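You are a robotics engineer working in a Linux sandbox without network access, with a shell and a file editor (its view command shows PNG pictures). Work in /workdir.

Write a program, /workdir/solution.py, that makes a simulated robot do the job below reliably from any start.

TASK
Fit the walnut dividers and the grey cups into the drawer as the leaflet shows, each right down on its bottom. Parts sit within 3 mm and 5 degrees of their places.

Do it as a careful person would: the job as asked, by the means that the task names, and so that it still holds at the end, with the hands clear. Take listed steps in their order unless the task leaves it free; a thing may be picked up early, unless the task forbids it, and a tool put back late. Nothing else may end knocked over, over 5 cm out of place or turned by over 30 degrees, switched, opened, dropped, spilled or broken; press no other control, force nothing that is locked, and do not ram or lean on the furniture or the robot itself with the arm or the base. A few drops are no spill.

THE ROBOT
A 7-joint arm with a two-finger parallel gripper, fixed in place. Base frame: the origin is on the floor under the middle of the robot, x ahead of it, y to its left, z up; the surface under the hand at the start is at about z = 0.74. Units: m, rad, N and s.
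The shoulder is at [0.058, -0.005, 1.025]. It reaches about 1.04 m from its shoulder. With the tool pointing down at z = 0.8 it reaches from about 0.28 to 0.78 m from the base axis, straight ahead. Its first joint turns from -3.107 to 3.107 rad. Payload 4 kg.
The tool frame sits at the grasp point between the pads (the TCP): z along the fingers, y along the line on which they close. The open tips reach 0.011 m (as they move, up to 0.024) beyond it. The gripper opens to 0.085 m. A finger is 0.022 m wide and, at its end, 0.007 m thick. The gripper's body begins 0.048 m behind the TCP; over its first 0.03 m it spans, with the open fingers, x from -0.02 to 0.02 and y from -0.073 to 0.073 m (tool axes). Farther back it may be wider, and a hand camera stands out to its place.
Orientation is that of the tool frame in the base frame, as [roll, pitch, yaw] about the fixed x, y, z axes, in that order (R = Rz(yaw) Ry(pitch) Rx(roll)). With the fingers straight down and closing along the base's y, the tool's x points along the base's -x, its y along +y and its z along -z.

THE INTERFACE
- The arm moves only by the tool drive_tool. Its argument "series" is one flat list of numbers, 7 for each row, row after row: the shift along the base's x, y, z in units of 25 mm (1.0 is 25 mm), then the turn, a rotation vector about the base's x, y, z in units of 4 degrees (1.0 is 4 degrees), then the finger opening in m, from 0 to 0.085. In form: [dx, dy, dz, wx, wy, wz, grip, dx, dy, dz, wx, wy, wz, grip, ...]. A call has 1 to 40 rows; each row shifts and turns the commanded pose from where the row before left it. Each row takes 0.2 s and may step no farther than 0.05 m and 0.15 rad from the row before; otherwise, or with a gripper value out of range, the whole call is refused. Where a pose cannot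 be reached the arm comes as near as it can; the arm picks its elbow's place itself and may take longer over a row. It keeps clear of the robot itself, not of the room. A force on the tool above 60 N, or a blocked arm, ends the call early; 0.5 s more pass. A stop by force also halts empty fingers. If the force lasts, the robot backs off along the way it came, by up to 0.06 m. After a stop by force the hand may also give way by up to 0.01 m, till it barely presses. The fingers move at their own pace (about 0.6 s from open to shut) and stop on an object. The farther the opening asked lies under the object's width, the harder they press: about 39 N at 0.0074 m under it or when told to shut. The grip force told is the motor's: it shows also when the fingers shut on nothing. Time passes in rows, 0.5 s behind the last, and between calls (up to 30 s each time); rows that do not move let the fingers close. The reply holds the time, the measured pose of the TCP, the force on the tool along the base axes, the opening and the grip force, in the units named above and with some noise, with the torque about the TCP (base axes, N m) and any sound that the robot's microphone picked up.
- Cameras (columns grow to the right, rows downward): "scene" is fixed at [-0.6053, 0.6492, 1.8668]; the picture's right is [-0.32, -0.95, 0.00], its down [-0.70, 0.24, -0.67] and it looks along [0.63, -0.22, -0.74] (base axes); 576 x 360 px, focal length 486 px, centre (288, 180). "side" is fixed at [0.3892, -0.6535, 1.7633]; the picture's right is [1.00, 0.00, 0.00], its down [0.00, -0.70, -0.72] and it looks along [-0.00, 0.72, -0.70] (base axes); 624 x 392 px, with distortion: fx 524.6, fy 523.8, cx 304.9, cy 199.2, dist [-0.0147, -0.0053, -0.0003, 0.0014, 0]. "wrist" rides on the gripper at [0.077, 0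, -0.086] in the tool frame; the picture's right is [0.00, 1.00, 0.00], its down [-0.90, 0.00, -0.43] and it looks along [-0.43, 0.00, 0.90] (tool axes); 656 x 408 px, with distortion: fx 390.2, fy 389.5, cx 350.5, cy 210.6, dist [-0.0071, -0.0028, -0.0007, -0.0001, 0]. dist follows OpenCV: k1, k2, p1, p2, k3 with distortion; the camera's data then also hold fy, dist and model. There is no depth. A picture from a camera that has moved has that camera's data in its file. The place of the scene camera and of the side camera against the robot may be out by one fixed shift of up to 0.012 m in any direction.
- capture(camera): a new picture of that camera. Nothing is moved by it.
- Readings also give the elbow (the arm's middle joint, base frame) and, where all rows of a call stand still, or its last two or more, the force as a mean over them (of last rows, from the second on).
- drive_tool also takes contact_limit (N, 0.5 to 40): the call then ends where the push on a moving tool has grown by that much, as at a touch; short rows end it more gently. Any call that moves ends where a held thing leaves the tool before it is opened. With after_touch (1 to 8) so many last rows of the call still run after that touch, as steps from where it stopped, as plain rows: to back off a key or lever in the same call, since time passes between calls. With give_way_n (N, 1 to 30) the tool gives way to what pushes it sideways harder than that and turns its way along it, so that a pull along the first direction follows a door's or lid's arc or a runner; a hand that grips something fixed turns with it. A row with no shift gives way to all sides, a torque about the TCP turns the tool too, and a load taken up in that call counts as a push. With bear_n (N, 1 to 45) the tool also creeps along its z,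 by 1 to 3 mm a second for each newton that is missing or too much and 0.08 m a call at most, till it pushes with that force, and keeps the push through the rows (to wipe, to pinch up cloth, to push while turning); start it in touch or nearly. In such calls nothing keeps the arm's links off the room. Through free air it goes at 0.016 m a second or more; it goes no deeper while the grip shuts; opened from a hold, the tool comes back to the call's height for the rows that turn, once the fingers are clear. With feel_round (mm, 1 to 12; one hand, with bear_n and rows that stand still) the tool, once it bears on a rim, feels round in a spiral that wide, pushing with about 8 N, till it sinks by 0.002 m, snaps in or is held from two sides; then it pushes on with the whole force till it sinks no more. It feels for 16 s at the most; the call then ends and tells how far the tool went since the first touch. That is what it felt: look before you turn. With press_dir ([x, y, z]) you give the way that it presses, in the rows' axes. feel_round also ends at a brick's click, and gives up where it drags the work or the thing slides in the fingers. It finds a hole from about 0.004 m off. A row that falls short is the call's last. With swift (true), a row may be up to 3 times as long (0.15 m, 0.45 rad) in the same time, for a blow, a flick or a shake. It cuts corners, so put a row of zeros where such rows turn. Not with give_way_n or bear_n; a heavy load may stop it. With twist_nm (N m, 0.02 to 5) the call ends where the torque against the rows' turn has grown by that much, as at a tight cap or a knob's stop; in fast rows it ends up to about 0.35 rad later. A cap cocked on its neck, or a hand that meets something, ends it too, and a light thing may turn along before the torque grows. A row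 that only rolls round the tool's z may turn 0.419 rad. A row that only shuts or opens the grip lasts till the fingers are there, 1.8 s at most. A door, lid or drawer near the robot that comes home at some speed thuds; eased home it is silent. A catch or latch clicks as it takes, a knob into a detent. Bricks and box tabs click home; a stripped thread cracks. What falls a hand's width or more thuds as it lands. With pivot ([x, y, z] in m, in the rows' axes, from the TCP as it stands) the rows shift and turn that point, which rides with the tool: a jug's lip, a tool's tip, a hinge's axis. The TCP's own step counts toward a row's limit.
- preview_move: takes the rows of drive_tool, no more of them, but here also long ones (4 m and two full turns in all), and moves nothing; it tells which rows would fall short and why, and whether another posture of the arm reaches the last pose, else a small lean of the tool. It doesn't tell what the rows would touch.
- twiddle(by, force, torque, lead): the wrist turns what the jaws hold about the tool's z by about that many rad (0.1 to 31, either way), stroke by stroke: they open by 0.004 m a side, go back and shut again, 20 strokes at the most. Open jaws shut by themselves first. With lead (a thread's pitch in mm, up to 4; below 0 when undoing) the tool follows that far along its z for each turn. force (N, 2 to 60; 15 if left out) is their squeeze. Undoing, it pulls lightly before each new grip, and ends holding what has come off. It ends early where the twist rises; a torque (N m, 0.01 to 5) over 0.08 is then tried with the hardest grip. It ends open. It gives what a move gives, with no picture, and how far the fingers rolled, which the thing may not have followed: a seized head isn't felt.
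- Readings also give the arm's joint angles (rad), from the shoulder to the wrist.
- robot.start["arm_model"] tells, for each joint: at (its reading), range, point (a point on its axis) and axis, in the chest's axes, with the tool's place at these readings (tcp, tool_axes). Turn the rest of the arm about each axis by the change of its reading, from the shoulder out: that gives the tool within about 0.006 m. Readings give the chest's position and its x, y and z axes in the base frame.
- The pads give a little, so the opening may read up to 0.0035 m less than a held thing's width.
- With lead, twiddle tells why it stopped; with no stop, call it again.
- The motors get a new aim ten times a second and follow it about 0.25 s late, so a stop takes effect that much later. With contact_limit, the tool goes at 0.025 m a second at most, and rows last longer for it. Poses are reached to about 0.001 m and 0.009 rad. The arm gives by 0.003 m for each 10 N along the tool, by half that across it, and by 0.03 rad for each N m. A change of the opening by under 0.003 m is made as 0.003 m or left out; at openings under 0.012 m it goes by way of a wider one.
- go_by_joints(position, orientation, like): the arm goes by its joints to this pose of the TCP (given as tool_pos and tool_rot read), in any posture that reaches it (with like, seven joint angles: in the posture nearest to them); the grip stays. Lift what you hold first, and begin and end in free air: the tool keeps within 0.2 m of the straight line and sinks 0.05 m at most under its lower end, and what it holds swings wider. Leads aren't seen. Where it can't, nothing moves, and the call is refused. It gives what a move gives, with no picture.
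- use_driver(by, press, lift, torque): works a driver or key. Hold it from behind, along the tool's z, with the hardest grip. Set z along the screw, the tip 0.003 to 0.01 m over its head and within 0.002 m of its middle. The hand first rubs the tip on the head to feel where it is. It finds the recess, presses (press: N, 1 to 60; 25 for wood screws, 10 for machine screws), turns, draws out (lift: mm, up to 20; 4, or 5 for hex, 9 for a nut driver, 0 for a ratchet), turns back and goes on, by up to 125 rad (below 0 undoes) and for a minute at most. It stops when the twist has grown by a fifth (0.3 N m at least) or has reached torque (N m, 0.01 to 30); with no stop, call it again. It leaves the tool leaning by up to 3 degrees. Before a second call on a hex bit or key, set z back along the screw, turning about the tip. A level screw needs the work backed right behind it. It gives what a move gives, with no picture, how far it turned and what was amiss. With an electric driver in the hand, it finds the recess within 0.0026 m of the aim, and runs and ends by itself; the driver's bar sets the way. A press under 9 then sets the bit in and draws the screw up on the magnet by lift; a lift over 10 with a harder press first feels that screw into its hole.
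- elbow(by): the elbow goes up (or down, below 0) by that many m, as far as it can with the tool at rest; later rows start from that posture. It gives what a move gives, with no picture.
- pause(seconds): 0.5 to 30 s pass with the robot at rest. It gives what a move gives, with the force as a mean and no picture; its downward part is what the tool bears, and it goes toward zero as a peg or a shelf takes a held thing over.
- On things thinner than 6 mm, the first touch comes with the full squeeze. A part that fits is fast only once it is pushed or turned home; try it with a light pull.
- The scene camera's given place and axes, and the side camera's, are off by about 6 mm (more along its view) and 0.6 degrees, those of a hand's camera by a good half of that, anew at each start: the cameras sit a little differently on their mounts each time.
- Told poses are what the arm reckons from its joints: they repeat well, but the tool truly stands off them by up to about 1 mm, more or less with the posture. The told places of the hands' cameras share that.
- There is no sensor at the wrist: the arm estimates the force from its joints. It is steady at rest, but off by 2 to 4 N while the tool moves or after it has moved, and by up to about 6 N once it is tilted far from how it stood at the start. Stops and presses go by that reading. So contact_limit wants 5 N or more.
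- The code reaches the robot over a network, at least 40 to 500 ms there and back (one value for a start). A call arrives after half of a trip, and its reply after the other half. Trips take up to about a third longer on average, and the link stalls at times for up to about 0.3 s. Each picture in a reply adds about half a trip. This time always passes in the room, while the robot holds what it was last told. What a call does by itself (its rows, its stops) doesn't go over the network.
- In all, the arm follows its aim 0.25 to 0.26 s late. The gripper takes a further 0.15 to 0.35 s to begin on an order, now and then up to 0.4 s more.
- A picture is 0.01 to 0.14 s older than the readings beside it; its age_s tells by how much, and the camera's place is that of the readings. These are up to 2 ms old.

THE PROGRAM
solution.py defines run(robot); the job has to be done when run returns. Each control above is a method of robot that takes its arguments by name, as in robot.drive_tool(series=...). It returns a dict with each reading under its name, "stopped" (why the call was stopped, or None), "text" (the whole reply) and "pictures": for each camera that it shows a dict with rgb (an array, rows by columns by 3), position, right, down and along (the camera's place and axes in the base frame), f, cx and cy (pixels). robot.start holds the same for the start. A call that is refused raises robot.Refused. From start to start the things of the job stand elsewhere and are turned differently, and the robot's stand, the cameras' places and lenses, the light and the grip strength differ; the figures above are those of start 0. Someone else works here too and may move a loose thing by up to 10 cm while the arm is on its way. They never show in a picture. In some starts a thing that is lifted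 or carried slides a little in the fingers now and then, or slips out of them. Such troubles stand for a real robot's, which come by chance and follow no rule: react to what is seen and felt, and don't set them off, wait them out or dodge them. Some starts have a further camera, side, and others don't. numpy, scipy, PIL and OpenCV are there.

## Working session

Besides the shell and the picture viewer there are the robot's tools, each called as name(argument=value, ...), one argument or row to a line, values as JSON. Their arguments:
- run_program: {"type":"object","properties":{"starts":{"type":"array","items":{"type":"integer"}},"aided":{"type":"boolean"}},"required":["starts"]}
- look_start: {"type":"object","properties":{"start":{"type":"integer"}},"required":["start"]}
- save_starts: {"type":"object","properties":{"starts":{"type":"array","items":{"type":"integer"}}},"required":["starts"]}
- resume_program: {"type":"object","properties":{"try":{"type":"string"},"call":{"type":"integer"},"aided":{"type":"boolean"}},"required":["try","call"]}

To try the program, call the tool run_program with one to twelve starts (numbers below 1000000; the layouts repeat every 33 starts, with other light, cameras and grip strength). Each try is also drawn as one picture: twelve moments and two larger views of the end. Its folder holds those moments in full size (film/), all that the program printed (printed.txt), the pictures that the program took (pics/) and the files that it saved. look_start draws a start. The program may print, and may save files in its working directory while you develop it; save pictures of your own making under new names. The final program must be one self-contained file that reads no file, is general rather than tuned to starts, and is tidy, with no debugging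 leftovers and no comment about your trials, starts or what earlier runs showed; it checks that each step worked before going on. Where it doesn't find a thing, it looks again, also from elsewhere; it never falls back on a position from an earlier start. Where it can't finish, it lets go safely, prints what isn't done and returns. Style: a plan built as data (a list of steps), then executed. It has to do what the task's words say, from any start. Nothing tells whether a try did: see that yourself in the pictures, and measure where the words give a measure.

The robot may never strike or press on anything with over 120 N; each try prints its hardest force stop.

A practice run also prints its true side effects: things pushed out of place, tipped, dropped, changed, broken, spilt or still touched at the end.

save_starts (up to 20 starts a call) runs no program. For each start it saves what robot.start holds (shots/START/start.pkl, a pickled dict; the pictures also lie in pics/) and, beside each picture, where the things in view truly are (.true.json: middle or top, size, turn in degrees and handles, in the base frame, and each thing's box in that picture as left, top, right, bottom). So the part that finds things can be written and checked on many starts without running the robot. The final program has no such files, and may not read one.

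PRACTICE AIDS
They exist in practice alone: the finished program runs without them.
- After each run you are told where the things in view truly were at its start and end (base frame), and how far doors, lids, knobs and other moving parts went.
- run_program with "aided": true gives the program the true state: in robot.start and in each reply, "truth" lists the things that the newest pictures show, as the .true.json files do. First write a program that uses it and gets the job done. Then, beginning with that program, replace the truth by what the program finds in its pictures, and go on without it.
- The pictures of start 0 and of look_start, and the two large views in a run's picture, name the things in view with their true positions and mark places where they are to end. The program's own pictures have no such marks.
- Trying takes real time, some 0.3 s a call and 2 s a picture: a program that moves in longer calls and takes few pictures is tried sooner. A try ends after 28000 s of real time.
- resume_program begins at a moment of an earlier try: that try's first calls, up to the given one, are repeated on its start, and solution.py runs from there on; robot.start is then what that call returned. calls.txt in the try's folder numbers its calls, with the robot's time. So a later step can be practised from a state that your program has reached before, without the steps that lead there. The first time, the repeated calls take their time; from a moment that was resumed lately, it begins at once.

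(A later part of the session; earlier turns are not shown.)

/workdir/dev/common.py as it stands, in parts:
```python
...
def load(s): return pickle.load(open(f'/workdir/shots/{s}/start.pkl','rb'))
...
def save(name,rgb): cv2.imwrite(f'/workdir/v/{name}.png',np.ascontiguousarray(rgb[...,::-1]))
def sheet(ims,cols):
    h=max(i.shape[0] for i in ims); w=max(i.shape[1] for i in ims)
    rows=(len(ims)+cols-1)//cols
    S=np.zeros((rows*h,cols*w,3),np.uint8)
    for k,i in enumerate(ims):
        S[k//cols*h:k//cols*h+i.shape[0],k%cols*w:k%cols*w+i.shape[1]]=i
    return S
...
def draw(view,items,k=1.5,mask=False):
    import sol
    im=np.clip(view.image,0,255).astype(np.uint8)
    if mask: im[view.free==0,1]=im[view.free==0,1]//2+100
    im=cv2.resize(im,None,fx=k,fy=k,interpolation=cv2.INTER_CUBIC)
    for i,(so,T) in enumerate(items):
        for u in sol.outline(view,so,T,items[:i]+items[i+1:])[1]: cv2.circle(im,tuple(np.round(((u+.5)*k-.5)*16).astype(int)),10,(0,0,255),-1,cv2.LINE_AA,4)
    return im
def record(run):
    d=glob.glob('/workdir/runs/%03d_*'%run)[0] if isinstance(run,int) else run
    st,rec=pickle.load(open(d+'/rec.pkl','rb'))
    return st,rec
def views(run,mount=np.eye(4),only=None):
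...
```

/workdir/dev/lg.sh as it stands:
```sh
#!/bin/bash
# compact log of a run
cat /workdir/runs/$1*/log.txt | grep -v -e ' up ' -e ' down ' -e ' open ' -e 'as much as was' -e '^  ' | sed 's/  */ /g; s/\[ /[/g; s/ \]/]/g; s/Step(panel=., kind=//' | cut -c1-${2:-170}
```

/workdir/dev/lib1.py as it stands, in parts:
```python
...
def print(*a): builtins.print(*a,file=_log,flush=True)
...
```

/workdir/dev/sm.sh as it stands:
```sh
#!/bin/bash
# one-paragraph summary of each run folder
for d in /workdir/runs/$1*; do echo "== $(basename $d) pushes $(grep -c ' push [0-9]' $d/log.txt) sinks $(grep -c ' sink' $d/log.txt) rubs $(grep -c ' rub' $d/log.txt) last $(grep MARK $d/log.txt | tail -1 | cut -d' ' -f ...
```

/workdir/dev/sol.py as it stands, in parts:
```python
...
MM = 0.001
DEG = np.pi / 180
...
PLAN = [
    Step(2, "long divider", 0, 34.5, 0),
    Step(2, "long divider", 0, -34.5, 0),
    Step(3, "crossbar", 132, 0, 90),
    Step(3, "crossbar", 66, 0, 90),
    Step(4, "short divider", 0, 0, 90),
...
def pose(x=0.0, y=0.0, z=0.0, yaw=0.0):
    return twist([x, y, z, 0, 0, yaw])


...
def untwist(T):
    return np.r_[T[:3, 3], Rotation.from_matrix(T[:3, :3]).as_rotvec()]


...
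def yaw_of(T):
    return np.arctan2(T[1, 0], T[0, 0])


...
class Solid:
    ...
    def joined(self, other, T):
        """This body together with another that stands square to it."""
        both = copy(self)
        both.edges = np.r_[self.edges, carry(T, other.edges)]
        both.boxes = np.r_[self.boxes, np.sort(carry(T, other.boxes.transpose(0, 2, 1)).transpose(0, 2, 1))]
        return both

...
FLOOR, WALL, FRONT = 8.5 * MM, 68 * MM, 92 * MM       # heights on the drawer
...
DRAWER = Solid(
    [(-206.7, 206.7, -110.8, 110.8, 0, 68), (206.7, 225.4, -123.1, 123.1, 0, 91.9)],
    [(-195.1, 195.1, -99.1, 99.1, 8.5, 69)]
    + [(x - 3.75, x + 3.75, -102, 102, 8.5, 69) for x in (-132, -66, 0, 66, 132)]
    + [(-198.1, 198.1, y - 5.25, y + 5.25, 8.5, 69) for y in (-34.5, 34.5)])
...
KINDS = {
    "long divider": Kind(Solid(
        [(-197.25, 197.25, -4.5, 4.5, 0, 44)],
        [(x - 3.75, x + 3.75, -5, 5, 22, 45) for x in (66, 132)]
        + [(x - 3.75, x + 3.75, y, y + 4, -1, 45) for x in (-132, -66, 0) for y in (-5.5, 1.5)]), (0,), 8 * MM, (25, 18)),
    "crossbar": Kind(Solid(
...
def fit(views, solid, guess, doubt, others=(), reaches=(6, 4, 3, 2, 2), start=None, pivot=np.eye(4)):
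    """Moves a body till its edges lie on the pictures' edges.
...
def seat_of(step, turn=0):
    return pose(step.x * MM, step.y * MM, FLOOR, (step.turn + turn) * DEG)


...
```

```bash
cd /workdir; dev/sm.sh 021; cat dev/rec.py dev/build.py dev/resume.py dev/common.py; ls runs | tail -12; ls runs/021_start19
```

```text
== 021_start0 pushes 27 sinks 13 rubs 0 last MARK 12 call 247 t 458.5 real 633.43 cpu 27.87
#30 p14 survey 13 
== 021_start19 pushes 0 sinks 0 rubs 0 last MARK 0 call 30 t 65.2 real 94.23 cpu 8.17
#36 p15   !! drive_tool stopped in row 8: the held thing left the tool []
#36 p15 TROUBLE the long divider did not come up: stopped in row 8: the held thing left the tool; the commanded pose is now the measured one
#38 p17 CRASH Trouble('the long divider did not come up: stopped in row 8: the held thing left the tool; the commanded pose is now the measured one') ['  File "solution.py", line 953, in pick', '    r
#30 p14 survey 13 
== 021_start2 pushes 63 sinks 9 rubs 6 last MARK 7 call 190 t 326.4 real 893.95 cpu 35.99
#237 p69 TROUBLE the short divider does not go in
#241 p69 put back 0 3.41 [-0.9  0.9 -1.3]
#284 p82 TROUBLE the short divider does not go in
#288 p82 put back 0 12.77 [-1.6 -0.3 -0.8]
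#290 p82 put back 1 -1.09 [-1.6  1.   0.9]
#337 p95 TROUBLE the short divider does not go in
#341 p95 put back 0 -0.98 [-0.2  0.4  0.3]
#385 p108 TROUBLE the short divider does not go in
#389 p108 put back 0 0.37 [-0.4  2.   1. ]
#391 p108 CRASH Trouble('gave up') ['  File "solution.py", line 1008, in fit_part', '    raise Trouble("gave up")']
#29 p14 survey 13 
== 021_start5 pushes 22 sinks 13 rubs 0 last MARK 12 call 238 t 432.4 real 573.38 cpu 26.8
#30 p14 survey 13 


# ---- development only
import pickle as _pk, os as _os, time as _time, traceback as _tb
np.set_printoptions(precision=2, suppress=True, linewidth=220)
_log = open("log.txt", "w"); _rec = []; _pics = [0]
def note(*a):
    print("#%d p%d" % (len(_rec), _pics[0]), *[round(float(x), 2) if isinstance(x, (float, np.floating)) else x for x in a], file=_log, flush=True)
class _Recorder:
    def __init__(s, r): s.r = r; s.start = r.start; s.Refused = r.Refused
    def __getattr__(s, n):
        def call(**k):
            rep = getattr(s.r, n)(**k); keep = dict(rep)
            if rep.get("pictures"):
                _pics[0] += 1
                keep["pictures"] = {c: {**p, "rgb": cv2.imencode(".png", np.asarray(p["rgb"], np.uint8))[1]} for c, p in rep["pictures"].items()}
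            _rec.append((n, k, keep))
            if rep.get("stopped") or "sound" in rep["text"] or "hear" in rep["text"]: note("  !!", n, (rep["stopped"] or "").split(";")[0][:90], [l for l in rep["text"].split("\n") if "sound" in l or "hear" in l])
            return rep
        return call
_run = run
def run(robot):
    t = _time.time()
    try: _run(_Recorder(robot))
    except BaseException as e: note("CRASH", repr(e), _tb.format_exc().split("\n")[-4:-2]); print(_tb.format_exc())
    finally:
        note("real", _time.time() - t, "cpu", _time.process_time())
        _pk.dump((robot.start, _rec), open("rec.pkl", "wb"))
_marks = []
def mark(job):
    st = {k: v for k, v in job.__dict__.items() if k not in ("robot", "arm", "filled", "parts")}
    st["parts"] = [tuple(p) for p in job.parts]
    _marks.append((_base[0] + len(_rec), st, {k: v for k, v in job.arm.__dict__.items() if k != "robot"}))
    _pk.dump(_marks, open("marks.pkl", "wb")); note("MARK", _base[1] + len(_marks) - 1, "call", _marks[-1][0], "t", _rec and [r[2]["t"] for r in _rec if "t" in r[2]][-1])
_base = [0, 0]

def true_part(T):
    tr = _rec[-1][2].get("truth")
    if not tr: return ""
    c = carry(T, [0, 0, 0.022]); t = min(tr, key=lambda t: norm(c - t["centre"]))
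    return "TRUE %s d=%s tilt %s z %s" % (t["name"][:5], (carry(inv(T), t["centre"]) - [0, 0, 0.022]).round(4) * 1000, t["tilt"], np.array(t["foot_top_z"]) * 1000 - 740)
import sys,glob
src=''.join(open(f).read() for f in sorted(glob.glob('/workdir/src/p[0-9]_*.py')))
open('/workdir/dev/sol.py','w').write(src)
if len(sys.argv)>1:
    extra=''.join(open('/workdir/dev/'+f).read() for f in sys.argv[1:] if f!='final')
    open('/workdir/solution.py','w').write(src+extra)
# usage: resume.py RUN MARK [LAST] -> solution.py that goes on from that mark
import sys,glob,pickle,base64,subprocess
d=glob.glob('/workdir/runs/%s*'%sys.argv[1])[0]; marks=pickle.load(open(d+'/marks.pkl','rb')); k=int(sys.argv[2]); last=int(sys.argv[3]) if len(sys.argv)>3 else 13
first=int([l for l in open(d+'/log.txt') if 'MARK' in l][0].split()[3]); m=marks[k-first]
src=''.join(open(f).read() for f in sorted(glob.glob('/workdir/src/p[0-9]_*.py')))
src+='''

def run(robot):
    import base64
    call, st, arm = _pk.loads(base64.b64decode(%r)); _base[:] = call, %d
    job = Job.__new__(Job); job.robot = robot; job.__dict__.update(st); job.parts = [Part(*p) for p in st["parts"]]
    job.arm = Arm.__new__(Arm); job.arm.__dict__.update(arm); job.arm.robot = robot
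    job.filled = DRAWER; job.load = None
    for step in PLAN[:%d]: job.filled = job.filled.joined(KINDS[step.kind].solid, seat_of(step))
    for step in PLAN[%d:%d]:
        mark(job)
        job.fit_part(step)
    job.arm.grip = WIDE_OPEN
    job.look_at(job.drawer, 0, 0, 0.36)
'''%(base64.b64encode(pickle.dumps(m)),k,k,k,last)
open('/workdir/solution.py','w').write(src+''.join(open('/workdir/dev/'+f).read() for f in sys.argv[4:]+['rec.py'])); print('try',d.split('/')[-1],'call',m[0])
import pickle, json, glob, numpy as np, cv2
def load(s): return pickle.load(open(f'/workdir/shots/{s}/start.pkl','rb'))
def truth(s):
    out=[]
    for f in sorted(glob.glob(f'/workdir/shots/{s}/pics/*.true.json')):
        for t in json.load(open(f))['things']:
            if not any(t['name']==o['name'] and t['centre']==o['centre'] for o in out): out.append(t)
    return out
def save(name,rgb): cv2.imwrite(f'/workdir/v/{name}.png',np.ascontiguousarray(rgb[...,::-1]))
def sheet(ims,cols):
    h=max(i.shape[0] for i in ims); w=max(i.shape[1] for i in ims)
    rows=(len(ims)+cols-1)//cols
    S=np.zeros((rows*h,cols*w,3),np.uint8)
    for k,i in enumerate(ims):
        S[k//cols*h:k//cols*h+i.shape[0],k%cols*w:k%cols*w+i.shape[1]]=i
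    return S
np.set_printoptions(precision=2,suppress=True,linewidth=200)
def draw(view,items,k=1.5,mask=False):
    import sol
    im=np.clip(view.image,0,255).astype(np.uint8)
    if mask: im[view.free==0,1]=im[view.free==0,1]//2+100
    im=cv2.resize(im,None,fx=k,fy=k,interpolation=cv2.INTER_CUBIC)
    for i,(so,T) in enumerate(items):
        for u in sol.outline(view,so,T,items[:i]+items[i+1:])[1]: cv2.circle(im,tuple(np.round(((u+.5)*k-.5)*16).astype(int)),10,(0,0,255),-1,cv2.LINE_AA,4)
    return im
def record(run):
    d=glob.glob('/workdir/runs/%03d_*'%run)[0] if isinstance(run,int) else run
    st,rec=pickle.load(open(d+'/rec.pkl','rb'))
    return st,rec
def views(run,mount=np.eye(4),only=None):
    import sol
    from scipy.spatial.transform import Rotation
    st,rec=record(run); last=st; out=[]
    for i,(n,k,rep) in enumerate(rec):
        if 'tool_pos' in rep: last=rep
        if rep.get('pictures'):
            if only is not None and len(out)+1 not in only: out.append(None); continue
            c,p=list(rep['pictures'].items())[0]; p={**p,'rgb':cv2.imdecode(p['rgb'],1)}
            T=sol.pose(*last['tool_pos']); T[:3,:3]=Rotation.from_euler('xyz',last['tool_rot']).as_matrix()
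            v=sol.View(p,mount,T,last['opening']) if c=='wrist' else sol.View(p); v.rgb=p['rgb']; v.call=i+1; v.truth=rep.get('truth'); out.append(v)
    return out
013_start4
014_start4
015_start4
016_start4
017_start4
018_start4
019_start4
020_start4
021_start0
021_start19
021_start2
021_start5
calls.txt
film
film.png
log.txt
marks.pkl
pics
printed.txt
rec.pkl
solution.py
```

```bash
cd /workdir; dev/lg.sh 021_start2 220 | sed -n '/MARK 6/,$p' | head -70
```

```text
#170 p50 MARK 6 call 170 t 292.1
#172 p51 'short divider', x=-66, y=-69, turn=90) tilt 0.07 roll 45.22 seen 0.99 98 [-0.33 0.62 -0.07 0.02 -0.04 -0.22] [-1.02 0.76 0.13 1.31 -0.1 1.08 0.9]
#175 p51 shut 5.9 [-0.44 -0.58 -0.21 -0.02 0.04 0.05] [-1.8 0.2 -0.2] 19.2
#178 p52 hand 0.97 48 [-1.57 0.65 2.73 -0.05 0.04 0.07]
#178 p52 drawer 0.81 [-0.25 0.4 -0.18 -0.03 -0.06 0.02] ends [98.39 98.07] TRUE short d=[-1.2 -0.3 0.8] tilt 0 z [98. 143.]
#179 p52 settle [0.38 -0.31 62.48 0.09 -0.24 -0.24]
#180 p52 push 68.0 [0. 0.] False [-0.08 -1.04 55.69 -0.37 -0.12 0.34] [-0.1 -1.8 -1.]
#181 p53 hand 1.0 48 [0.01 -0.08 0.01 -0.08 0.11 -0.02]
#181 p53 drawer 0.78 [-0.09 -0.21 -0.01 -0.04 -0.06 0.08] ends [64.2 64.44] TRUE short d=[-0.8 -0.5 0.9] tilt 1 z [65. 109.]
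#182 p53 push 52.5 [0. 0.] True [0.22 -1.16 39.9 -0.51 -0.18 0.25] [-0.6 -3.9 -0.3]
#183 p54 hand 0.96 45 [-0.01 0.01 0.02 -0.01 0.05 -0.03]
#183 p54 drawer 0.78 [0.11 0.44 0.13 0.03 0.03 -0.05] ends [48.51 48.74] TRUE short d=[-1. -0.7 0.6] tilt 1 z [49. 93.]
#184 p54 sink [0. 0.] False [-0.07 -1.68 19.87 -0.31 -0.25 0.3] [-1.8 -0.1 -1.1]
#185 p55 hand 0.94 28 [-0.03 0.09 -0. 0.02 0.02 -0.04]
#185 p55 drawer 0.72 [0.17 -0.21 0.11 -0.03 0.02 0.03] ends [28.43 28.73] TRUE short d=[-1.1 -0.2 0.5] tilt 0 z [29. 73.]
#187 p55 sink [0.64 0.] False [0.4 -1.45 -0.24 -0.28 -0.18 0.16] [-2. -0.5 1.1]
#190 p56 seated 0.88 87 [-0.58 0.27 -2.02 -0.01 0.23 0.34] TRUE short d=[0.5 -0.2 0.5] tilt 0 z [9. 53.]
#190 p56 MARK 7 call 190 t 326.4
#192 p57 'short divider', x=0, y=69, turn=90) tilt 4.03 roll 44.47 seen 0.83 94 [-0.33 -0.73 -0.11 -0.03 0.01 -0.24] [-0.68 1.09 -0.01 0.63 -0.04 1.35 0.84]
#195 p57 shut 5.9 [-0.62 -0.06 0.62 -0.02 0.17 -0.02] [-0.5 2.2 0.5] 18.7
#198 p58 hand 1.0 48 [-1.12 0.56 1.18 -0.05 0.13 0.12]
#198 p58 drawer 0.86 [-0.1 -0.42 0.23 0.12 -0.02 -0.14] ends [98.24 98.46] TRUE short d=[-0.6 -0.1 0.7] tilt 0 z [99. 143.]
#199 p58 settle [0.12 -0.23 62.48 -0.1 -0.25 0.08]
#200 p58 push 68.0 [0. 0.] True [0.4 -0.79 55.17 0.08 0.04 -0.02] [-1.3 -1.8 0.2]
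#201 p59 hand 1.0 44 [0.04 0.03 0.06 -0.03 0.08 0.01]
#201 p59 drawer 0.84 [-0.18 -0.08 -0.06 0.02 0.03 -0.02] ends [63.44 63.5] TRUE short d=[-0.3 -0. 1.4] tilt 0 z [65. 109.]
#202 p59 push 52.5 [0. 0.] False [-0.03 -0.4 53.24 0.06 -0.41 0.01] [-1.5 2.2 1.7]
#203 p60 hand 0.88 44 [0.06 0.06 0.03 -0.02 -1.22 0.01]
#203 p60 drawer 0.83 [0.17 0.02 0.2 0.01 0.02 0.] ends [62.25 61.35] TRUE short d=[-0.9 -0.4 2.1] tilt 5 z [61. 110.]
#205 p60 push 52.5 [0.03 0.81] False [-0.81 -0.14 52.02 -0.25 1.12 -0.14] [-2.1 1.8 -0.6]
#206 p61 hand 0.82 43 [-0.01 -0. 0.02 -0.02 2.1 -0.03]
#206 p61 drawer 0.81 [-0.21 0.07 -0.08 0. 0.03 0.02] ends [60.25 61.32] TRUE short d=[-0.7 -0.2 1.9] tilt 6 z [60. 111.]
#208 p61 push 52.5 [0.71 2.45] False [1.39 1.67 50.33 -0.14 -1.17 -0.31] [-1.1 0.9 -1.7]
#209 p62 hand 0.68 49 [-0.12 -0.04 0.05 -0.05 7.35 0.01]
#209 p62 drawer 0.81 [0.04 0.09 -0.05 0.02 -0.02 -0.02] ends [54.5 64.08] TRUE short d=[-1.3 -0.8 4.] tilt 13 z [56. 113.]
#211 p62 push 52.5 [1.2 0.5] False [4.55 0.52 48.84 0.13 -8.22 -0.29] [-1.4 0.3 0.7]
#212 p63 hand 0.73 50 [-0.1 -0.05 0.05 -0.05 0.89 0.08]
#212 p63 drawer 0.83 [0.16 0.05 0.07 -0.03 -0. 0.02] ends [52.41 62.58] TRUE short d=[-1.8 -0.8 4.] tilt 13 z [54. 112.]
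#214 p63 push 52.5 [-0.1 1.5] False [3.57 0.35 46.98 0.05 -9.5 -0.3] [-2.6 1.3 -0.9]
#215 p63 rub 52.48 [2.81 0.54 45.59 -0.08 -9.56 -0.42] [-0.9 -1.6 2.]
#216 p64 hand 0.7 50 [-0.12 0. 0.03 -0.02 7.12 0.05]
#216 p64 drawer 0.83 [0.08 -0.27 -0.15 0.01 -0.03 -0.02] ends [45.74 64.3] TRUE short d=[-1.6 -0.7 4.3] tilt 17 z [50. 111.]
#218 p64 push 52.5 [1.5 1.5] False [8.03 0.32 44.48 0.03 -16.89 -0.28] [-0.8 0.6 0.8]
#219 p64 rub 49.98 [7.1 0.46 43.68 -0.16 -16.31 -0.38] [-4.4 -0.1 2.8]
#220 p65 hand 0.75 47 [-0.1 -0.07 0.03 -0.04 1.72 0.14]
#220 p65 drawer 0.84 [-0.08 0.42 -0.13 0. 0.03 -0.01] ends [42.18 62.13] TRUE short d=[-1.4 -0.7 5.6] tilt 22 z [46. 110.]
#222 p65 push 52.5 [0.5 2.5] True [7.56 1.61 44. -0.08 -18.35 -0.26] [-1.7 0.9 3.8]
#223 p65 rub 49.5 [7.99 2.55 43.76 -0.03 -18.12 -0.27] [-2.7 -0.9 0.7]
#224 p66 hand 0.75 47 [-0.13 -0.1 -0.05 -0.06 -1.36 0.23]
#224 p66 drawer 0.85 [-0.02 -0.15 0.3 -0.05 0. 0.05] ends [42.82 61.41] TRUE short d=[-1.7 -0.1 5.6] tilt 24 z [45. 111.]
#226 p66 push 52.5 [0.5 0.5] True [7.57 -0.06 42.07 -0.01 -16.76 -0.44] [-2.5 -0.4 2.3]
#227 p66 rub 47.57 [6.24 -0.26 41.14 -0.01 -16.59 -0.44] [-4.5 1.3 2.8]
#228 p67 hand 0.79 45 [-0.11 -0.05 -0.04 -0. 0.45 0.01]
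#228 p67 drawer 0.78 [-0.1 -0.1 -0.02 0. 0.02 -0.] ends [40.27 59.19] TRUE short d=[-1.6 -0.2 5.7] tilt 24 z [43. 109.]
#230 p67 push 52.5 [1. 3.2] True [8.41 2.66 42.97 0. -17.35 -0.33] [-2.9 -0.6 1.3]
#231 p67 rub 48.47 [7. 1.32 42.22 -0.16 -17.06 -0.66] [-3.5 -3.1 1.3]
#232 p68 hand 0.83 45 [-0.11 0.02 -0.02 -0.04 0.28 0.16]
#232 p68 drawer 0.84 [-0.06 0.19 0.06 0.01 -0.01 -0.02] ends [41.24 60.51] TRUE short d=[-1.8 -0.8 5.7] tilt 25 z [44. 111.]
#234 p68 push 52.5 [1. -0.72] True [8.19 -1.02 41.21 -0. -17.33 -0.31] [-2.8 -0.6 -2.6]
#235 p68 rub 46.71 [7.53 -0.97 40.61 0.07 -17.39 -0.31] [-4.8 -0.9 2.1]
#236 p69 hand 0.81 41 [-0.1 -0.09 -0.04 0.01 -7.57 -0.05]
#236 p69 drawer 0.82 [0.09 -0.1 0.03 0.01 -0.01 -0.01] ends [42.89 53.91] TRUE short d=[-2.5 -0.6 6.1] tilt 25 z [42. 109.]
#237 p69 TROUBLE the short divider does not go in
#241 p69 put back 0 3.41 [-0.9 0.9 -1.3]
#245 p70 'short divider', x=0, y=69, turn=90) tilt 4.02 roll 44.29 seen 0.92 93 [0.11 1.53 -0.14 -0. -0.01 0.53] [-0.67 1.08 0.06 0.65 -0.11 1.35 0.86]
#248 p70 shut 5.9 [-0.59 -0.17 0.77 0.12 0.04 -0.14] [-1.4 0.8 0.4] 18.9
#251 p71 hand 0.98 48 [-1.31 0.57 1.48 -0.08 -0.08 0.13]
#251 p71 drawer 0.86 [0.04 0.11 -0.18 -0.03 -0.03 0.01] ends [98.59 98.39] TRUE short d=[-0.6 -0.9 0.2] tilt 0 z [99. 144.]
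#252 p71 settle [-0.3 0.05 62.92 0.09 0.18 0.07]
#253 p71 push 68.0 [0. 0.] True [0.54 -1.1 55.54 -0.09 -0.11 -0.11] [-1.1 -3.9 0.7]
```

```bash
cd /workdir; dev/lg.sh 021_start19 250; cat runs/021_start19/printed.txt | tail -20; ls runs/021_start19/pics | tail -8; python3 - <<'E'
import sys; sys.path.insert(0,'dev')
from common import *
st,rec=record('/workdir/runs/021_start19')
for n,k,r in rec[-7:]:
    print(n, len(k.get('series',[]))//7, r['text'][:700].replace('\n',' | '))
    print()
E
```

```text
#2 p1 drawer 0.86 [561.21 103.82 738.5 -4.13 -4.21 -1569.71]
#12 p5 calib [(0.86, 995), (0.84, 756), (0.85, 829), (0.89, 586), (0.88, 726)] [1.68 -3.24 -1.55 -0.2 -5.43 1.86] [564.64 104.9 739.85 -1.77 -0.71 -1572.4]
#30 p14 survey 13 [('cu', -409, 26), ('cu', -385, 203), ('cu', -462, -85), ('lo', 87, 195), ('lo', 81, 235), ('cr', -259, 15), ('cr', -301, 20), ('sh', 357, 84), ('sh', 372, -21), ('sh', 402, 75), ('sh', 327, -23), ('sh', 313, 92), ('sh', 281, -25)]
#30 p14 MARK 0 call 30 t 65.2
#32 p15 'long divider', x=0, y=34.5, turn=0) tilt 0.5 roll 97.02 seen 0.87 274 [-0.02 -0.28 -0.06 0.05 -0.02 -0.07] [0.08 0.95 -0.51 0.64 0.41 1.51 1.35]
#35 p15 shut 8.8 [0.18 -0.26 0.31 -0.19 -0.09 -0.04] [0.6 -0.7 0.8] 31.9
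#36 p15 !! drive_tool stopped in row 8: the held thing left the tool []
#36 p15 TROUBLE the long divider did not come up: stopped in row 8: the held thing left the tool; the commanded pose is now the measured one
#38 p17 CRASH Trouble('the long divider did not come up: stopped in row 8: the held thing left the tool; the commanded pose is now the measured one') [' File "solution.py", line 953, in pick', ' raise Trouble(f"the {step.kind} did not come up: {arm.s
#38 p17 real 94.23 cpu 8.17
Traceback (most recent call last):
  File "solution.py", line 1046, in run
    try: _run(_Recorder(robot))
         ~~~~^^^^^^^^^^^^^^^^^^
  File "solution.py", line 1020, in run
    job.fit_part(step)
    ~~~~~~~~~~~~^^^^^^
  File "solution.py", line 988, in fit_part
    self.pick(step)
    ~~~~~~~~~^^^^^^
  File "solution.py", line 953, in pick
    raise Trouble(f"the {step.kind} did not come up: {arm.stopped}")
<run_path>.Trouble: the long divider did not come up: stopped in row 8: the held thing left the tool; the commanded pose is now the measured one

040_wrist.json
040_wrist.png
043_wrist.json
043_wrist.png
049_wrist.json
049_wrist.png
051_scene.json
051_scene.png
capture 0 taken

drive_tool 9 t: 76.2 | tool_pos: [0.76, 0.0178, 0.8264] | tool_rot: [-3.135, 0.0, 1.716] | wrist_force: [-0.4, -0.5, 1.3] | torque: [-0.02, 0.13, 0.02] | opening: 0.0168 | grasp_force: 0.0 | joint angles: [-0.07, 1.227, -0.454, 0.506, 0.429, 1.464, 1.569] | elbow: [0.4539, -0.0329, 1.1691] | joints allow a turn about the tool's z of: [4.887, -1.571] | chest position: [0.0, 0.0, 1.0246] | chest axes: [[1.0, 0.0, 0.0], [0.0, 1.0, 0.0], [0.0, 0.0, 1.0]]

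drive_tool 8 t: 78.9 | tool_pos: [0.76, 0.0177, 0.7907] | tool_rot: [-3.133, 0.002, 1.716] | wrist_force: [0.0, -0.1, -0.2] | torque: [0.05, 0.18, -0.02] | opening: 0.0168 | grasp_force: 0.1 | joint angles: [-0.075, 1.258, -0.447, 0.553, 0.433, 1.389, 1.559] | elbow: [0.458, -0.0361, 1.157] | joints allow a turn about the tool's z of: [4.887, -1.571] | chest position: [0.0, 0.0, 1.0246] | chest axes: [[1.0, 0.0, 0.0], [0.0, 1.0, 0.0], [0.0, 0.0, 1.0]]

drive_tool 2 t: 80.7 | tool_pos: [0.7601, 0.0177, 0.7908] | tool_rot: [-3.135, 0.002, 1.717] | wrist_force: [0.6, -0.7, 0.8] | mean force: [0.23, -0.74, 0.24] | torque: [0.12, 0.27, -0.07] | opening: 0.0088 | grasp_force: 31.9 | joint angles: [-0.077, 1.257, -0.447, 0.557, 0.433, 1.386, 1.559] | elbow: [0.458, -0.0371, 1.157] | joints allow a turn about the tool's z of: [4.887, -1.571] | chest position: [0.0, 0.0, 1.0246] | chest axes: [[1.0, 0.0, 0.0], [0.0, 1.0, 0.0], [0.0, 0.0, 1.0]]

drive_tool 8 t: 83.5 | tool_pos: [0.7597, 0.0182, 0.8506] | tool_rot: [-3.135, 0.002, 1.717] | wrist_force: [0.3, -0.3, -1.6] | torque: [0.18, 0.16, -0.21] | opening: 0.0 | grasp_force: 25.1 | joint angles: [-0.059, 1.21, -0.447, 0.463, 0.419, 1.518, 1.581] | elbow: [0.4512, -0.0289, 1.1761] | joints allow a turn about the tool's z of: [4.712, -1.571] | chest position: [0.0, 0.0, 1.0246] | chest axes: [[1.0, 0.0, 0.0], [0.0, 1.0, 0.0], [0.0, 0.0, 1.0]] | stopped in row 8: the held thing left the tool; the commanded pose is now the measured one

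capture 0 taken

capture 0 taken
```

View /workdir/runs/021_start19/pics/049_wrist.png

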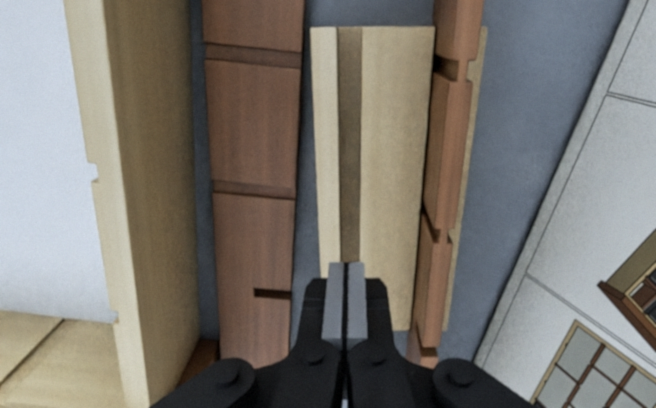

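View /workdir/runs/021_start19/pics/051_scene.png

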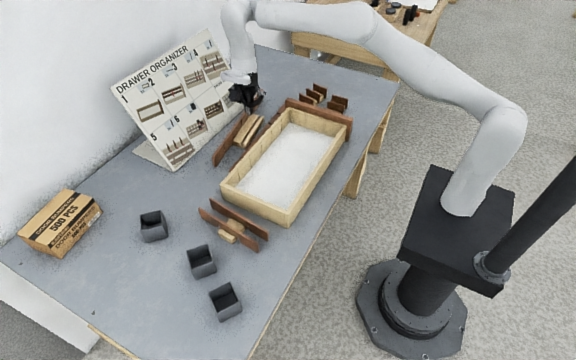

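```bash
cd /workdir; dev/lg.sh 021_start2 220 | sed -n '/MARK 7/,$p' | sed -n '50,200p' | grep -v hand | cut -c1-190 | head -40; ls runs/021_start2/pics | tail -150 | head -20
```

```text
#251 p71 drawer 0.86 [0.04 0.11 -0.18 -0.03 -0.03 0.01] ends [98.59 98.39] TRUE short d=[-0.6 -0.9 0.2] tilt 0 z [99. 144.]
#252 p71 settle [-0.3 0.05 62.92 0.09 0.18 0.07]
#253 p71 push 68.0 [0. 0.] True [0.54 -1.1 55.54 -0.09 -0.11 -0.11] [-1.1 -3.9 0.7]
#254 p72 drawer 0.84 [0.07 -0.13 0.18 0.04 0.02 -0.01] ends [64.09 64.39] TRUE short d=[-0.5 -0.4 0.6] tilt 0 z [65. 109.]
#255 p72 push 52.5 [0. 0.] False [-0.13 0.09 54.17 -0.36 -0.51 -0.17] [-1.5 -0.9 -0.9]
#256 p73 drawer 0.84 [-0.16 -0.15 0.09 0.01 -0.01 0.01] ends [60.3 66.21] TRUE short d=[-0.9 -0.4 1.6] tilt 4 z [62. 111.]
#258 p73 push 52.5 [0.7 1.5] False [2.48 0.7 53.92 -0.03 -4.88 -0.26] [-3. 0.3 -1.3]
#259 p74 drawer 0.86 [0.02 0.34 -0.19 0.02 0.03 -0.03] ends [58.96 66.53] TRUE short d=[-1.6 -1. 1.2] tilt 5 z [62. 111.]
#261 p74 push 52.5 [1.2 2.5] False [4.04 1.54 54.91 0.03 -6.68 -0.12] [-1.1 -1.1 -0.6]
#262 p75 drawer 0.83 [0.06 -0.33 -0.04 -0.02 -0.01 -0.01] ends [59.66 67.49] TRUE short d=[-1.3 -0.9 1.5] tilt 5 z [62. 112.]
#264 p75 push 52.5 [1.2 0.5] False [3.84 1.35 53.86 0.05 -6.94 -0.17] [-1.8 2.9 0.2]
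#265 p76 drawer 0.82 [-0.04 0.12 0. 0.02 0.02 -0.01] ends [57.57 68.33] TRUE short d=[-0.8 -0.5 2.3] tilt 7 z [61. 113.]
#267 p76 push 52.5 [-0.1 1.5] False [3.83 1.64 53.26 0.02 -9.59 -0.21] [1.2 0.6 -2.3]
#268 p77 drawer 0.85 [0.15 0.03 -0.23 -0. 0.02 0.02] ends [55.66 67.87] TRUE short d=[-1.1 -0.8 2.7] tilt 9 z [59. 112.]
#270 p77 push 52.5 [1.5 1.5] False [4.4 1.92 52.91 0.03 -10.89 -0.18] [-1.7 0.3 -1.2]
#271 p78 drawer 0.85 [-0.22 0.02 0.15 0.02 0.01 -0.02] ends [54.81 68.15] TRUE short d=[-1.1 -0.1 2.3] tilt 9 z [58. 112.]
#273 p78 push 52.5 [0.5 2.5] False [4.43 2.01 51.96 0.02 -11.88 -0.15] [-2.4 0.5 -2.2]
#274 p79 drawer 0.85 [0.38 0.19 -0.02 -0.01 -0.01 0.05] ends [53.61 67.94] TRUE short d=[-1.8 -0.3 3.1] tilt 10 z [57. 112.]
#276 p79 push 52.5 [0.5 0.5] False [5.34 0.61 51.18 0.03 -12.81 -0.2] [-1.1 1.8 -1.8]
#277 p80 drawer 0.84 [-0.36 -0.52 0.23 0.01 -0. -0.02] ends [52.22 68.09] TRUE short d=[-1.1 0.2 2.8] tilt 11 z [56. 112.]
#279 p80 push 52.5 [1. 3.2] False [6.08 2.54 50.71 0.02 -14.22 -0.12] [-0.5 -0.2 -2.7]
#280 p81 drawer 0.84 [0.13 0.23 -0.14 -0.02 -0.01 -0.] ends [50.81 68.1] TRUE short d=[-1. -0.4 3.4] tilt 12 z [55. 112.]
#282 p81 push 52.5 [1. -0.2] False [7.13 0.68 50.32 0.03 -15.55 -0.23] [0.7 1.3 -1.5]
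#283 p82 drawer 0.84 [-0.09 0.35 -0.02 -0.02 -0.02 0.01] ends [50.44 68.01] TRUE short d=[-1.6 -1.2 3.] tilt 13 z [55. 112.]
#284 p82 TROUBLE the short divider does not go in
#288 p82 put back 0 12.77 [-1.6 -0.3 -0.8]
#290 p82 put back 1 -1.09 [-1.6 1. 0.9]
#294 p83 'short divider', x=0, y=69, turn=90) tilt 4.03 roll 44.72 seen 0.96 99 [-0.75 1.4 -0.15 -0.06 -0. -0.14] [-0.68 1.08 0.02 0.65 -0.07 1.34 0.86]
#297 p83 shut 5.9 [-0.72 0.22 0.72 0.19 -0.06 -0.4] [-0.5 0.7 1.4] 17.9
#300 p84 drawer 0.85 [0.08 -0.17 -0.23 -0.02 -0.06 0.01] ends [98.27 98.26] TRUE short d=[-0.5 -0.5 0.6] tilt 0 z [99. 144.]
#301 p84 settle [-0.8 -0.14 62.18 0.19 0.02 -0.01]
#302 p84 settle [-0.8 -0.24 62.48 0.19 0.02 -0.01]
#303 p84 settle [0. 0.96 62.28 0.19 0.02 -0.01]
#304 p84 settle [0. 0.96 62.28 0.19 0.02 -0.01]
#306 p84 push 68.0 [0. 0.] True [0.32 -0.96 55.71 -0.22 -0.38 -0.16] [-0.1 0. 1.2]
#307 p85 drawer 0.81 [0.14 -0.02 0.71 0.02 0.03 -0.01] ends [64.51 64.98] TRUE short d=[-1.6 -0.8 0.3] tilt 0 z [65. 109.]
#308 p85 push 52.5 [0. 0.] False [0.15 -0.25 53.39 -0.13 -0.44 -0.2] [-0.7 -0.3 -1.6]
#309 p86 drawer 0.83 [-0.06 -0.17 -0.46 -0. 0.03 -0.03] ends [59.82 64.64] TRUE short d=[-1.5 -0.1 1.3] tilt 3 z [62. 110.]
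#311 p86 push 52.5 [0.7 1.3] False [1.97 0.14 54.83 -0.24 -3.58 -0.23] [-0.4 -0.4 -1.5]
#312 p87 drawer 0.86 [-0.11 0.03 -0.11 0. 0.04 0.02] ends [61.22 65.59] TRUE short d=[-0.9 -0.4 1.5] tilt 3 z [63. 111.]
134_wrist.json
134_wrist.png
138_wrist.json
138_wrist.png
141_wrist.json
141_wrist.png
148_wrist.json
148_wrist.png
151_wrist.json
151_wrist.png
156_wrist.json
156_wrist.png
159_wrist.json
159_wrist.png
163_wrist.json
163_wrist.png
166_wrist.json
166_wrist.png
172_wrist.json
172_wrist.png
```

```bash
cd /workdir; cat > dev/show.py <<'E'
import sys; sys.path.insert(0,'/workdir/dev')
from common import *
d=glob.glob('/workdir/runs/%s*'%sys.argv[1])[0]; want=[int(a) for a in sys.argv[2:]]
st,rec=record(d); ims=[]; k=0
for n,kw,rep in rec:
    if rep.get('pictures'):
        k+=1
        if k in want:
            im=cv2.imdecode(list(rep['pictures'].values())[0]['rgb'],1).copy(); cv2.putText(im,'p%d'%k,(5,20),0,0.7,(255,0,0),2); ims.append(im)
save('show',sheet(ims,min(2,len(ims))))
E
python3 dev/show.py 021_start2 56 59 60 73; dev/lg.sh 021_start2 220 | grep -e seated -e MARK | head -20
```

```text
#29 p14 MARK 0 call 29 t 52.1
#46 p18 seated 0.94 272 [-0.69 1.05 0.35 0.01 0.2 0.05] TRUE long d=[0.2 -0.1 0.5] tilt 0 z [9. 53.]
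#46 p18 MARK 1 call 46 t 85.8
#91 p29 seated 0.91 266 [-0.96 -0.04 -0.39 0.11 0.57 0.04] TRUE long d=[0.5 -0.1 0.2] tilt 0 z [9. 53.]
#91 p29 MARK 2 call 91 t 156.2
#112 p35 seated 0.97 136 [0. 0.53 -2.87 -0.04 -0.21 0.03] TRUE notch d=[-0.1 -0.5 0.5] tilt 0 z [9. 53.]
#112 p35 MARK 3 call 112 t 193.7
#134 p41 seated 0.94 140 [0.01 0.48 -2.11 -0.03 -2.21 0.07] TRUE notch d=[-0.4 -0.6 0.3] tilt 0 z [9. 53.]
#134 p41 MARK 4 call 134 t 231.4
#152 p46 seated 0.98 88 [0.26 0.07 -0.67 -0. -0.41 -0.33] TRUE short d=[-0.5 0.1 0.2] tilt 0 z [9. 53.]
#152 p46 MARK 5 call 152 t 261.1
#170 p50 seated 0.98 89 [-0.1 0.74 0.67 -0.05 1.03 0.05] TRUE short d=[-0.6 0.3 0.8] tilt 0 z [9. 53.]
#170 p50 MARK 6 call 170 t 292.1
#190 p56 seated 0.88 87 [-0.58 0.27 -2.02 -0.01 0.23 0.34] TRUE short d=[0.5 -0.2 0.5] tilt 0 z [9. 53.]
#190 p56 MARK 7 call 190 t 326.4
```

View /workdir/v/show.png

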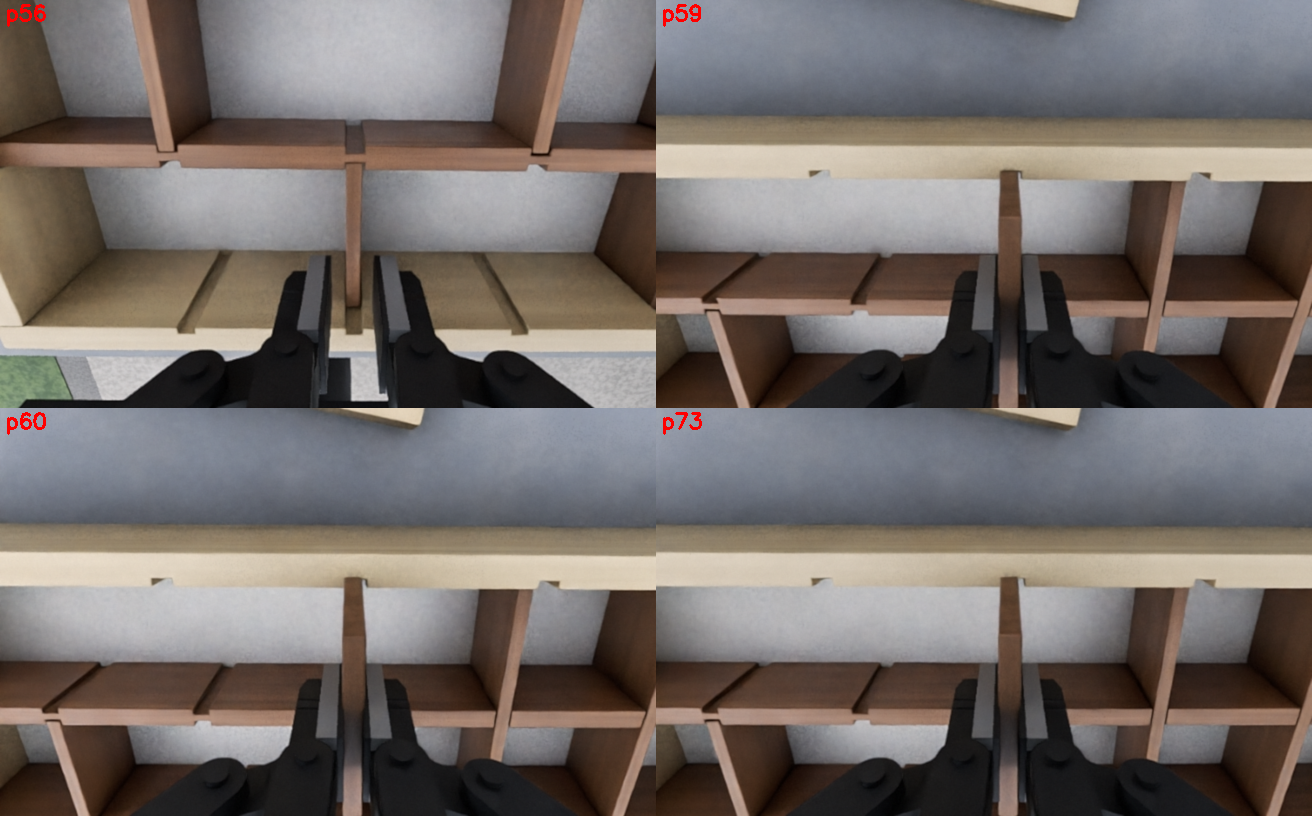

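```bash
cd /workdir; python3 - <<'E'
import sys; sys.path.insert(0,'dev')
from common import *
import sol
from sol import *
st,rec=record('/workdir/runs/021_start2')
for t in rec[200][2]['truth']: print({k:v for k,v in t.items() if k not in('box',)})
for i in (197,200,202,205,250,253,255,306,308,180,182,184):
    tr=rec[i][2].get('truth')
    if not tr: print(i,'none'); continue
    dr=[t for t in tr if 'drawer' in t['name']]
    tp=[r[2]['tool_pos'] for r in rec[:i+1] if 'tool_pos' in r[2]][-1]
    t=min(tr,key=lambda t:norm(np.array(t['centre'])-tp))
    print(i,rec[i][0],[ (d['centre'],d.get('turn')) for d in dr],t['centre'],t.get('turn'),t['tilt'],t['foot_top_z'],tp)
E
```

```text
{'name': 'long divider', 'centre': [0.501, -0.144, 0.771], 'size': [0.395, 0.009, 0.044], 'yaw': -90.0, 'tilt': 0, 'foot_top_z': [0.749, 0.793]}
{'name': 'long divider', 'centre': [0.432, -0.144, 0.771], 'size': [0.395, 0.009, 0.044], 'yaw': -90.0, 'tilt': 0, 'foot_top_z': [0.749, 0.793]}
{'name': 'notched crossbar', 'centre': [0.466, -0.211, 0.771], 'size': [0.006, 0.202, 0.044], 'yaw': -90.0, 'tilt': 0, 'foot_top_z': [0.749, 0.793]}
{'name': 'notched crossbar', 'centre': [0.466, -0.277, 0.771], 'size': [0.006, 0.202, 0.044], 'yaw': -90.0, 'tilt': 0, 'foot_top_z': [0.749, 0.793]}
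{'name': 'short divider', 'centre': [0.466, -0.144, 0.771], 'size': [0.006, 0.065, 0.044], 'yaw': -90.0, 'tilt': 0, 'foot_top_z': [0.749, 0.793]}
{'name': 'short divider', 'centre': [0.466, -0.012, 0.771], 'size': [0.006, 0.065, 0.044], 'yaw': -90.0, 'tilt': 0, 'foot_top_z': [0.749, 0.793]}
{'name': 'short divider', 'centre': [0.398, -0.078, 0.771], 'size': [0.006, 0.065, 0.044], 'yaw': -90.0, 'tilt': 0, 'foot_top_z': [0.749, 0.793]}
{'name': 'short divider', 'centre': [0.536, -0.144, 0.827], 'size': [0.006, 0.065, 0.044], 'yaw': -90.0, 'tilt': 0, 'foot_top_z': [0.805, 0.849]}
{'name': 'short divider', 'centre': [0.663, -0.468, 0.77], 'size': [0.006, 0.065, 0.044], 'yaw': -81.0, 'tilt': 0, 'foot_top_z': [0.748, 0.792]}
{'name': 'short divider', 'centre': [0.67, -0.513, 0.77], 'size': [0.006, 0.065, 0.044], 'yaw': -81.0, 'tilt': 0, 'foot_top_z': [0.748, 0.792]}
{'name': 'square cup', 'centre': [0.404, 0.379, 0.769], 'size': [0.057, 0.057, 0.058], 'yaw': 91.0, 'tilt': 0, 'foot_top_z': [0.74, 0.798]}
{'name': 'square cup', 'centre': [0.505, 0.257, 0.769], 'size': [0.057, 0.057, 0.058], 'yaw': 79.0, 'tilt': 0, 'foot_top_z': [0.74, 0.798]}
{'name': 'square cup', 'centre': [0.734, 0.229, 0.769], 'size': [0.057, 0.057, 0.058], 'yaw': -63.0, 'tilt': 0, 'foot_top_z': [0.74, 0.798]}
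{'name': 'grooved drawer', 'centre': [0.466, -0.154, 0.786], 'size': [0.433, 0.248, 0.092], 'yaw': -90.0, 'tilt': 0, 'foot_top_z': [0.74, 0.832]}
{'name': 'long slotted block', 'centre': [0.669, -0.099, 0.751], 'size': [0.072, 0.16, 0.022], 'yaw': -11.0, 'tilt': 0, 'foot_top_z': [0.74, 0.762]}
{'name': 'narrow slotted block', 'centre': [0.47, 0.147, 0.751], 'size': [0.076, 0.048, 0.022], 'yaw': -73.0, 'tilt': 0, 'foot_top_z': [0.74, 0.762]}
197 capture [([0.466, -0.154, 0.786], None)] [0.536, -0.143, 0.861] None 0 [0.839, 0.883] [0.5336, -0.1435, 0.8825]
200 capture [([0.466, -0.154, 0.786], None)] [0.536, -0.144, 0.827] None 0 [0.805, 0.849] [0.5337, -0.1445, 0.848]
202 capture [([0.466, -0.154, 0.786], None)] [0.535, -0.144, 0.826] None 5 [0.801, 0.85] [0.5328, -0.1442, 0.846]
205 capture [([0.466, -0.154, 0.786], None)] [0.535, -0.143, 0.825] None 6 [0.8, 0.851] [0.533, -0.1437, 0.845]
250 capture [([0.466, -0.154, 0.786], None)] [0.535, -0.144, 0.861] None 0 [0.839, 0.884] [0.5327, -0.1441, 0.8831]
253 capture [([0.466, -0.154, 0.786], None)] [0.536, -0.144, 0.827] None 0 [0.805, 0.849] [0.5337, -0.1444, 0.8485]
255 capture [([0.466, -0.154, 0.786], None)] [0.535, -0.143, 0.827] None 4 [0.802, 0.851] [0.5329, -0.1432, 0.8473]
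306 capture [([0.466, -0.154, 0.786], None)] [0.535, -0.144, 0.827] None 0 [0.805, 0.849] [0.5332, -0.1442, 0.8484]
308 capture [([0.466, -0.154, 0.786], None)] [0.535, -0.143, 0.826] None 3 [0.802, 0.85] [0.5332, -0.1436, 0.8468]
180 capture [([0.466, -0.155, 0.786], None)] [0.397, -0.078, 0.827] None 1 [0.805, 0.849] [0.397, -0.0779, 0.8466]
182 capture [([0.466, -0.155, 0.786], None)] [0.397, -0.078, 0.811] None 1 [0.789, 0.833] [0.3971, -0.0781, 0.8308]
184 capture [([0.466, -0.154, 0.786], None)] [0.397, -0.078, 0.791] None 0 [0.769, 0.813] [0.3969, -0.0784, 0.8109]
```

```bash
cd /workdir; python3 - <<'E'
import sys; sys.path.insert(0,'dev')
from common import *
st,rec=record('/workdir/runs/021_start2')
P=[cv2.imdecode(list(r[2]['pictures'].values())[0]['rgb'],1) for r in rec if r[2].get('pictures')]
def crop(k,x,y,w=50,h=36,s=8): return cv2.resize(P[k-1][y-h//2:y+h//2,x-w//2:x+w//2],None,fx=s,fy=s,interpolation=cv2.INTER_CUBIC)
save('show',sheet([crop(58,353,180),crop(59,353,178),crop(60,353,178),crop(59,165,178),crop(59,545,178),crop(62,353,178),crop(56,170,160),crop(56,353,160),crop(56,353,325)],3))
E
```

```text
(no output)
```

View /workdir/v/show.png

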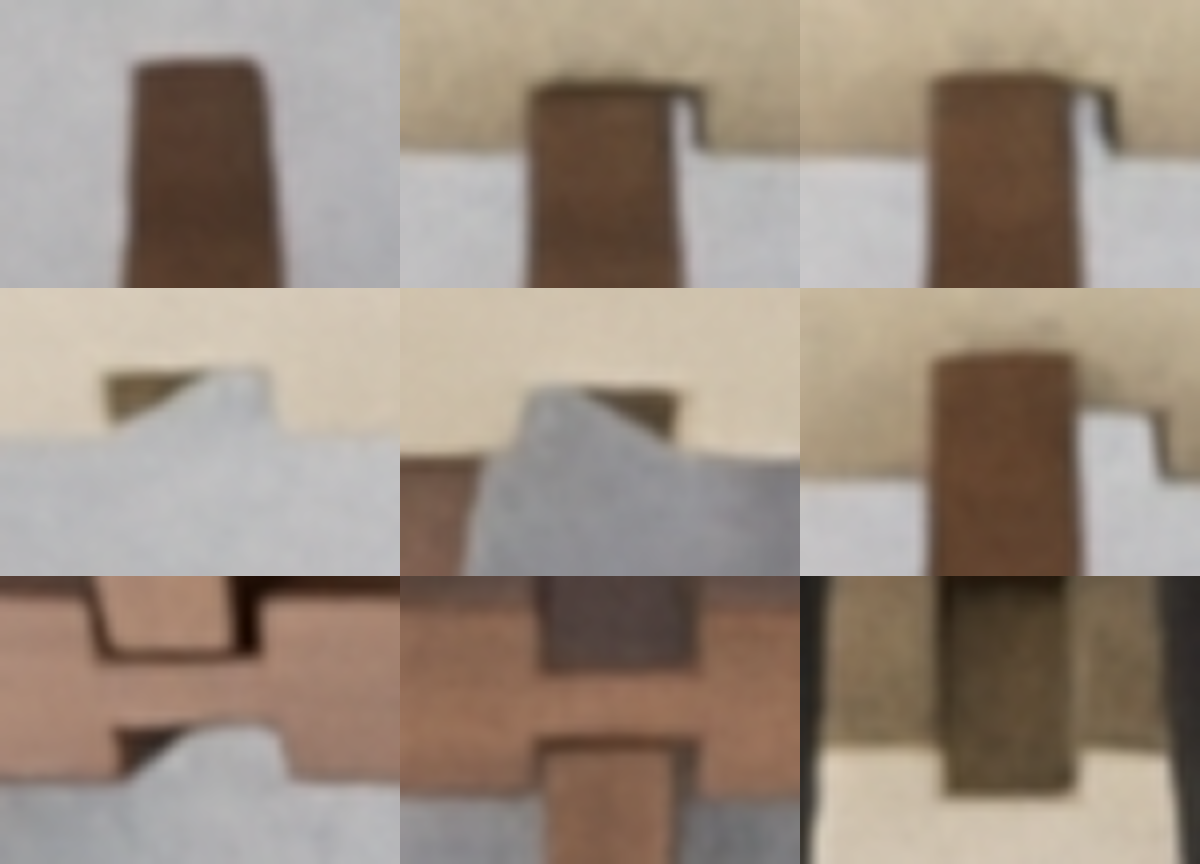

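```bash
cd /workdir/dev; python3 build.py; python3 - <<'E'
import sys; sys.path.insert(0,'/workdir/dev')
from common import *
import sol
from sol import *
sol.note=lambda *a:None
d='/workdir/runs/021_start2'
marks=pickle.load(open(d+'/marks.pkl','rb'))
for m in marks: print(m[0], untwist(m[1]['drawer'])[:3]/MM, yaw_of(m[1]['drawer'])/DEG)
mount=marks[7][2]['mount']; print(untwist(mount)/U)
V=views(d,mount,only=(58,59))
filled=DRAWER
for step in PLAN[:7]: filled=filled.joined(KINDS[step.kind].solid,seat_of(step))
D=marks[7][1]['drawer']
v=V[58]
f=fit([v],filled,D,(2,2,.5,.05,.05,.3),pivot=pose(0,.069,WALL)); print(untwist(f.pose)[:3]/MM,f.match)
f2=fit([v],DRAWER,D,(2,2,.5,.05,.05,.3),[(filled,D)],pivot=pose(0,.069,WALL)); print(untwist(f2.pose)[:3]/MM,f2.match)
save('show',draw(v,[(filled,f.pose)],2.4))
E
```

```text
29 [ 465.46 -144.43  739.92] -90.04310835277472
46 [ 465.61 -144.77  740.01] -90.04192170891008
91 [ 466.51 -144.5   740.16] -90.04773091805512
112 [ 466.09 -144.45  739.99] -90.02827091164676
134 [ 466.4  -144.44  740.19] -90.01938776944816
152 [ 466.48 -144.12  740.25] -90.09276890244855
170 [ 466.5  -144.33  739.81] -90.02516480151267
190 [ 466.54 -143.83  740.01] -89.9490916433719
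[-1.52 -0.48  0.69  0.18  0.29 -0.19]
[ 466.24 -144.03  740.24] 0.7947772052936058
[ 466.2  -144.43  740.2 ] 0.9060188464439585
```

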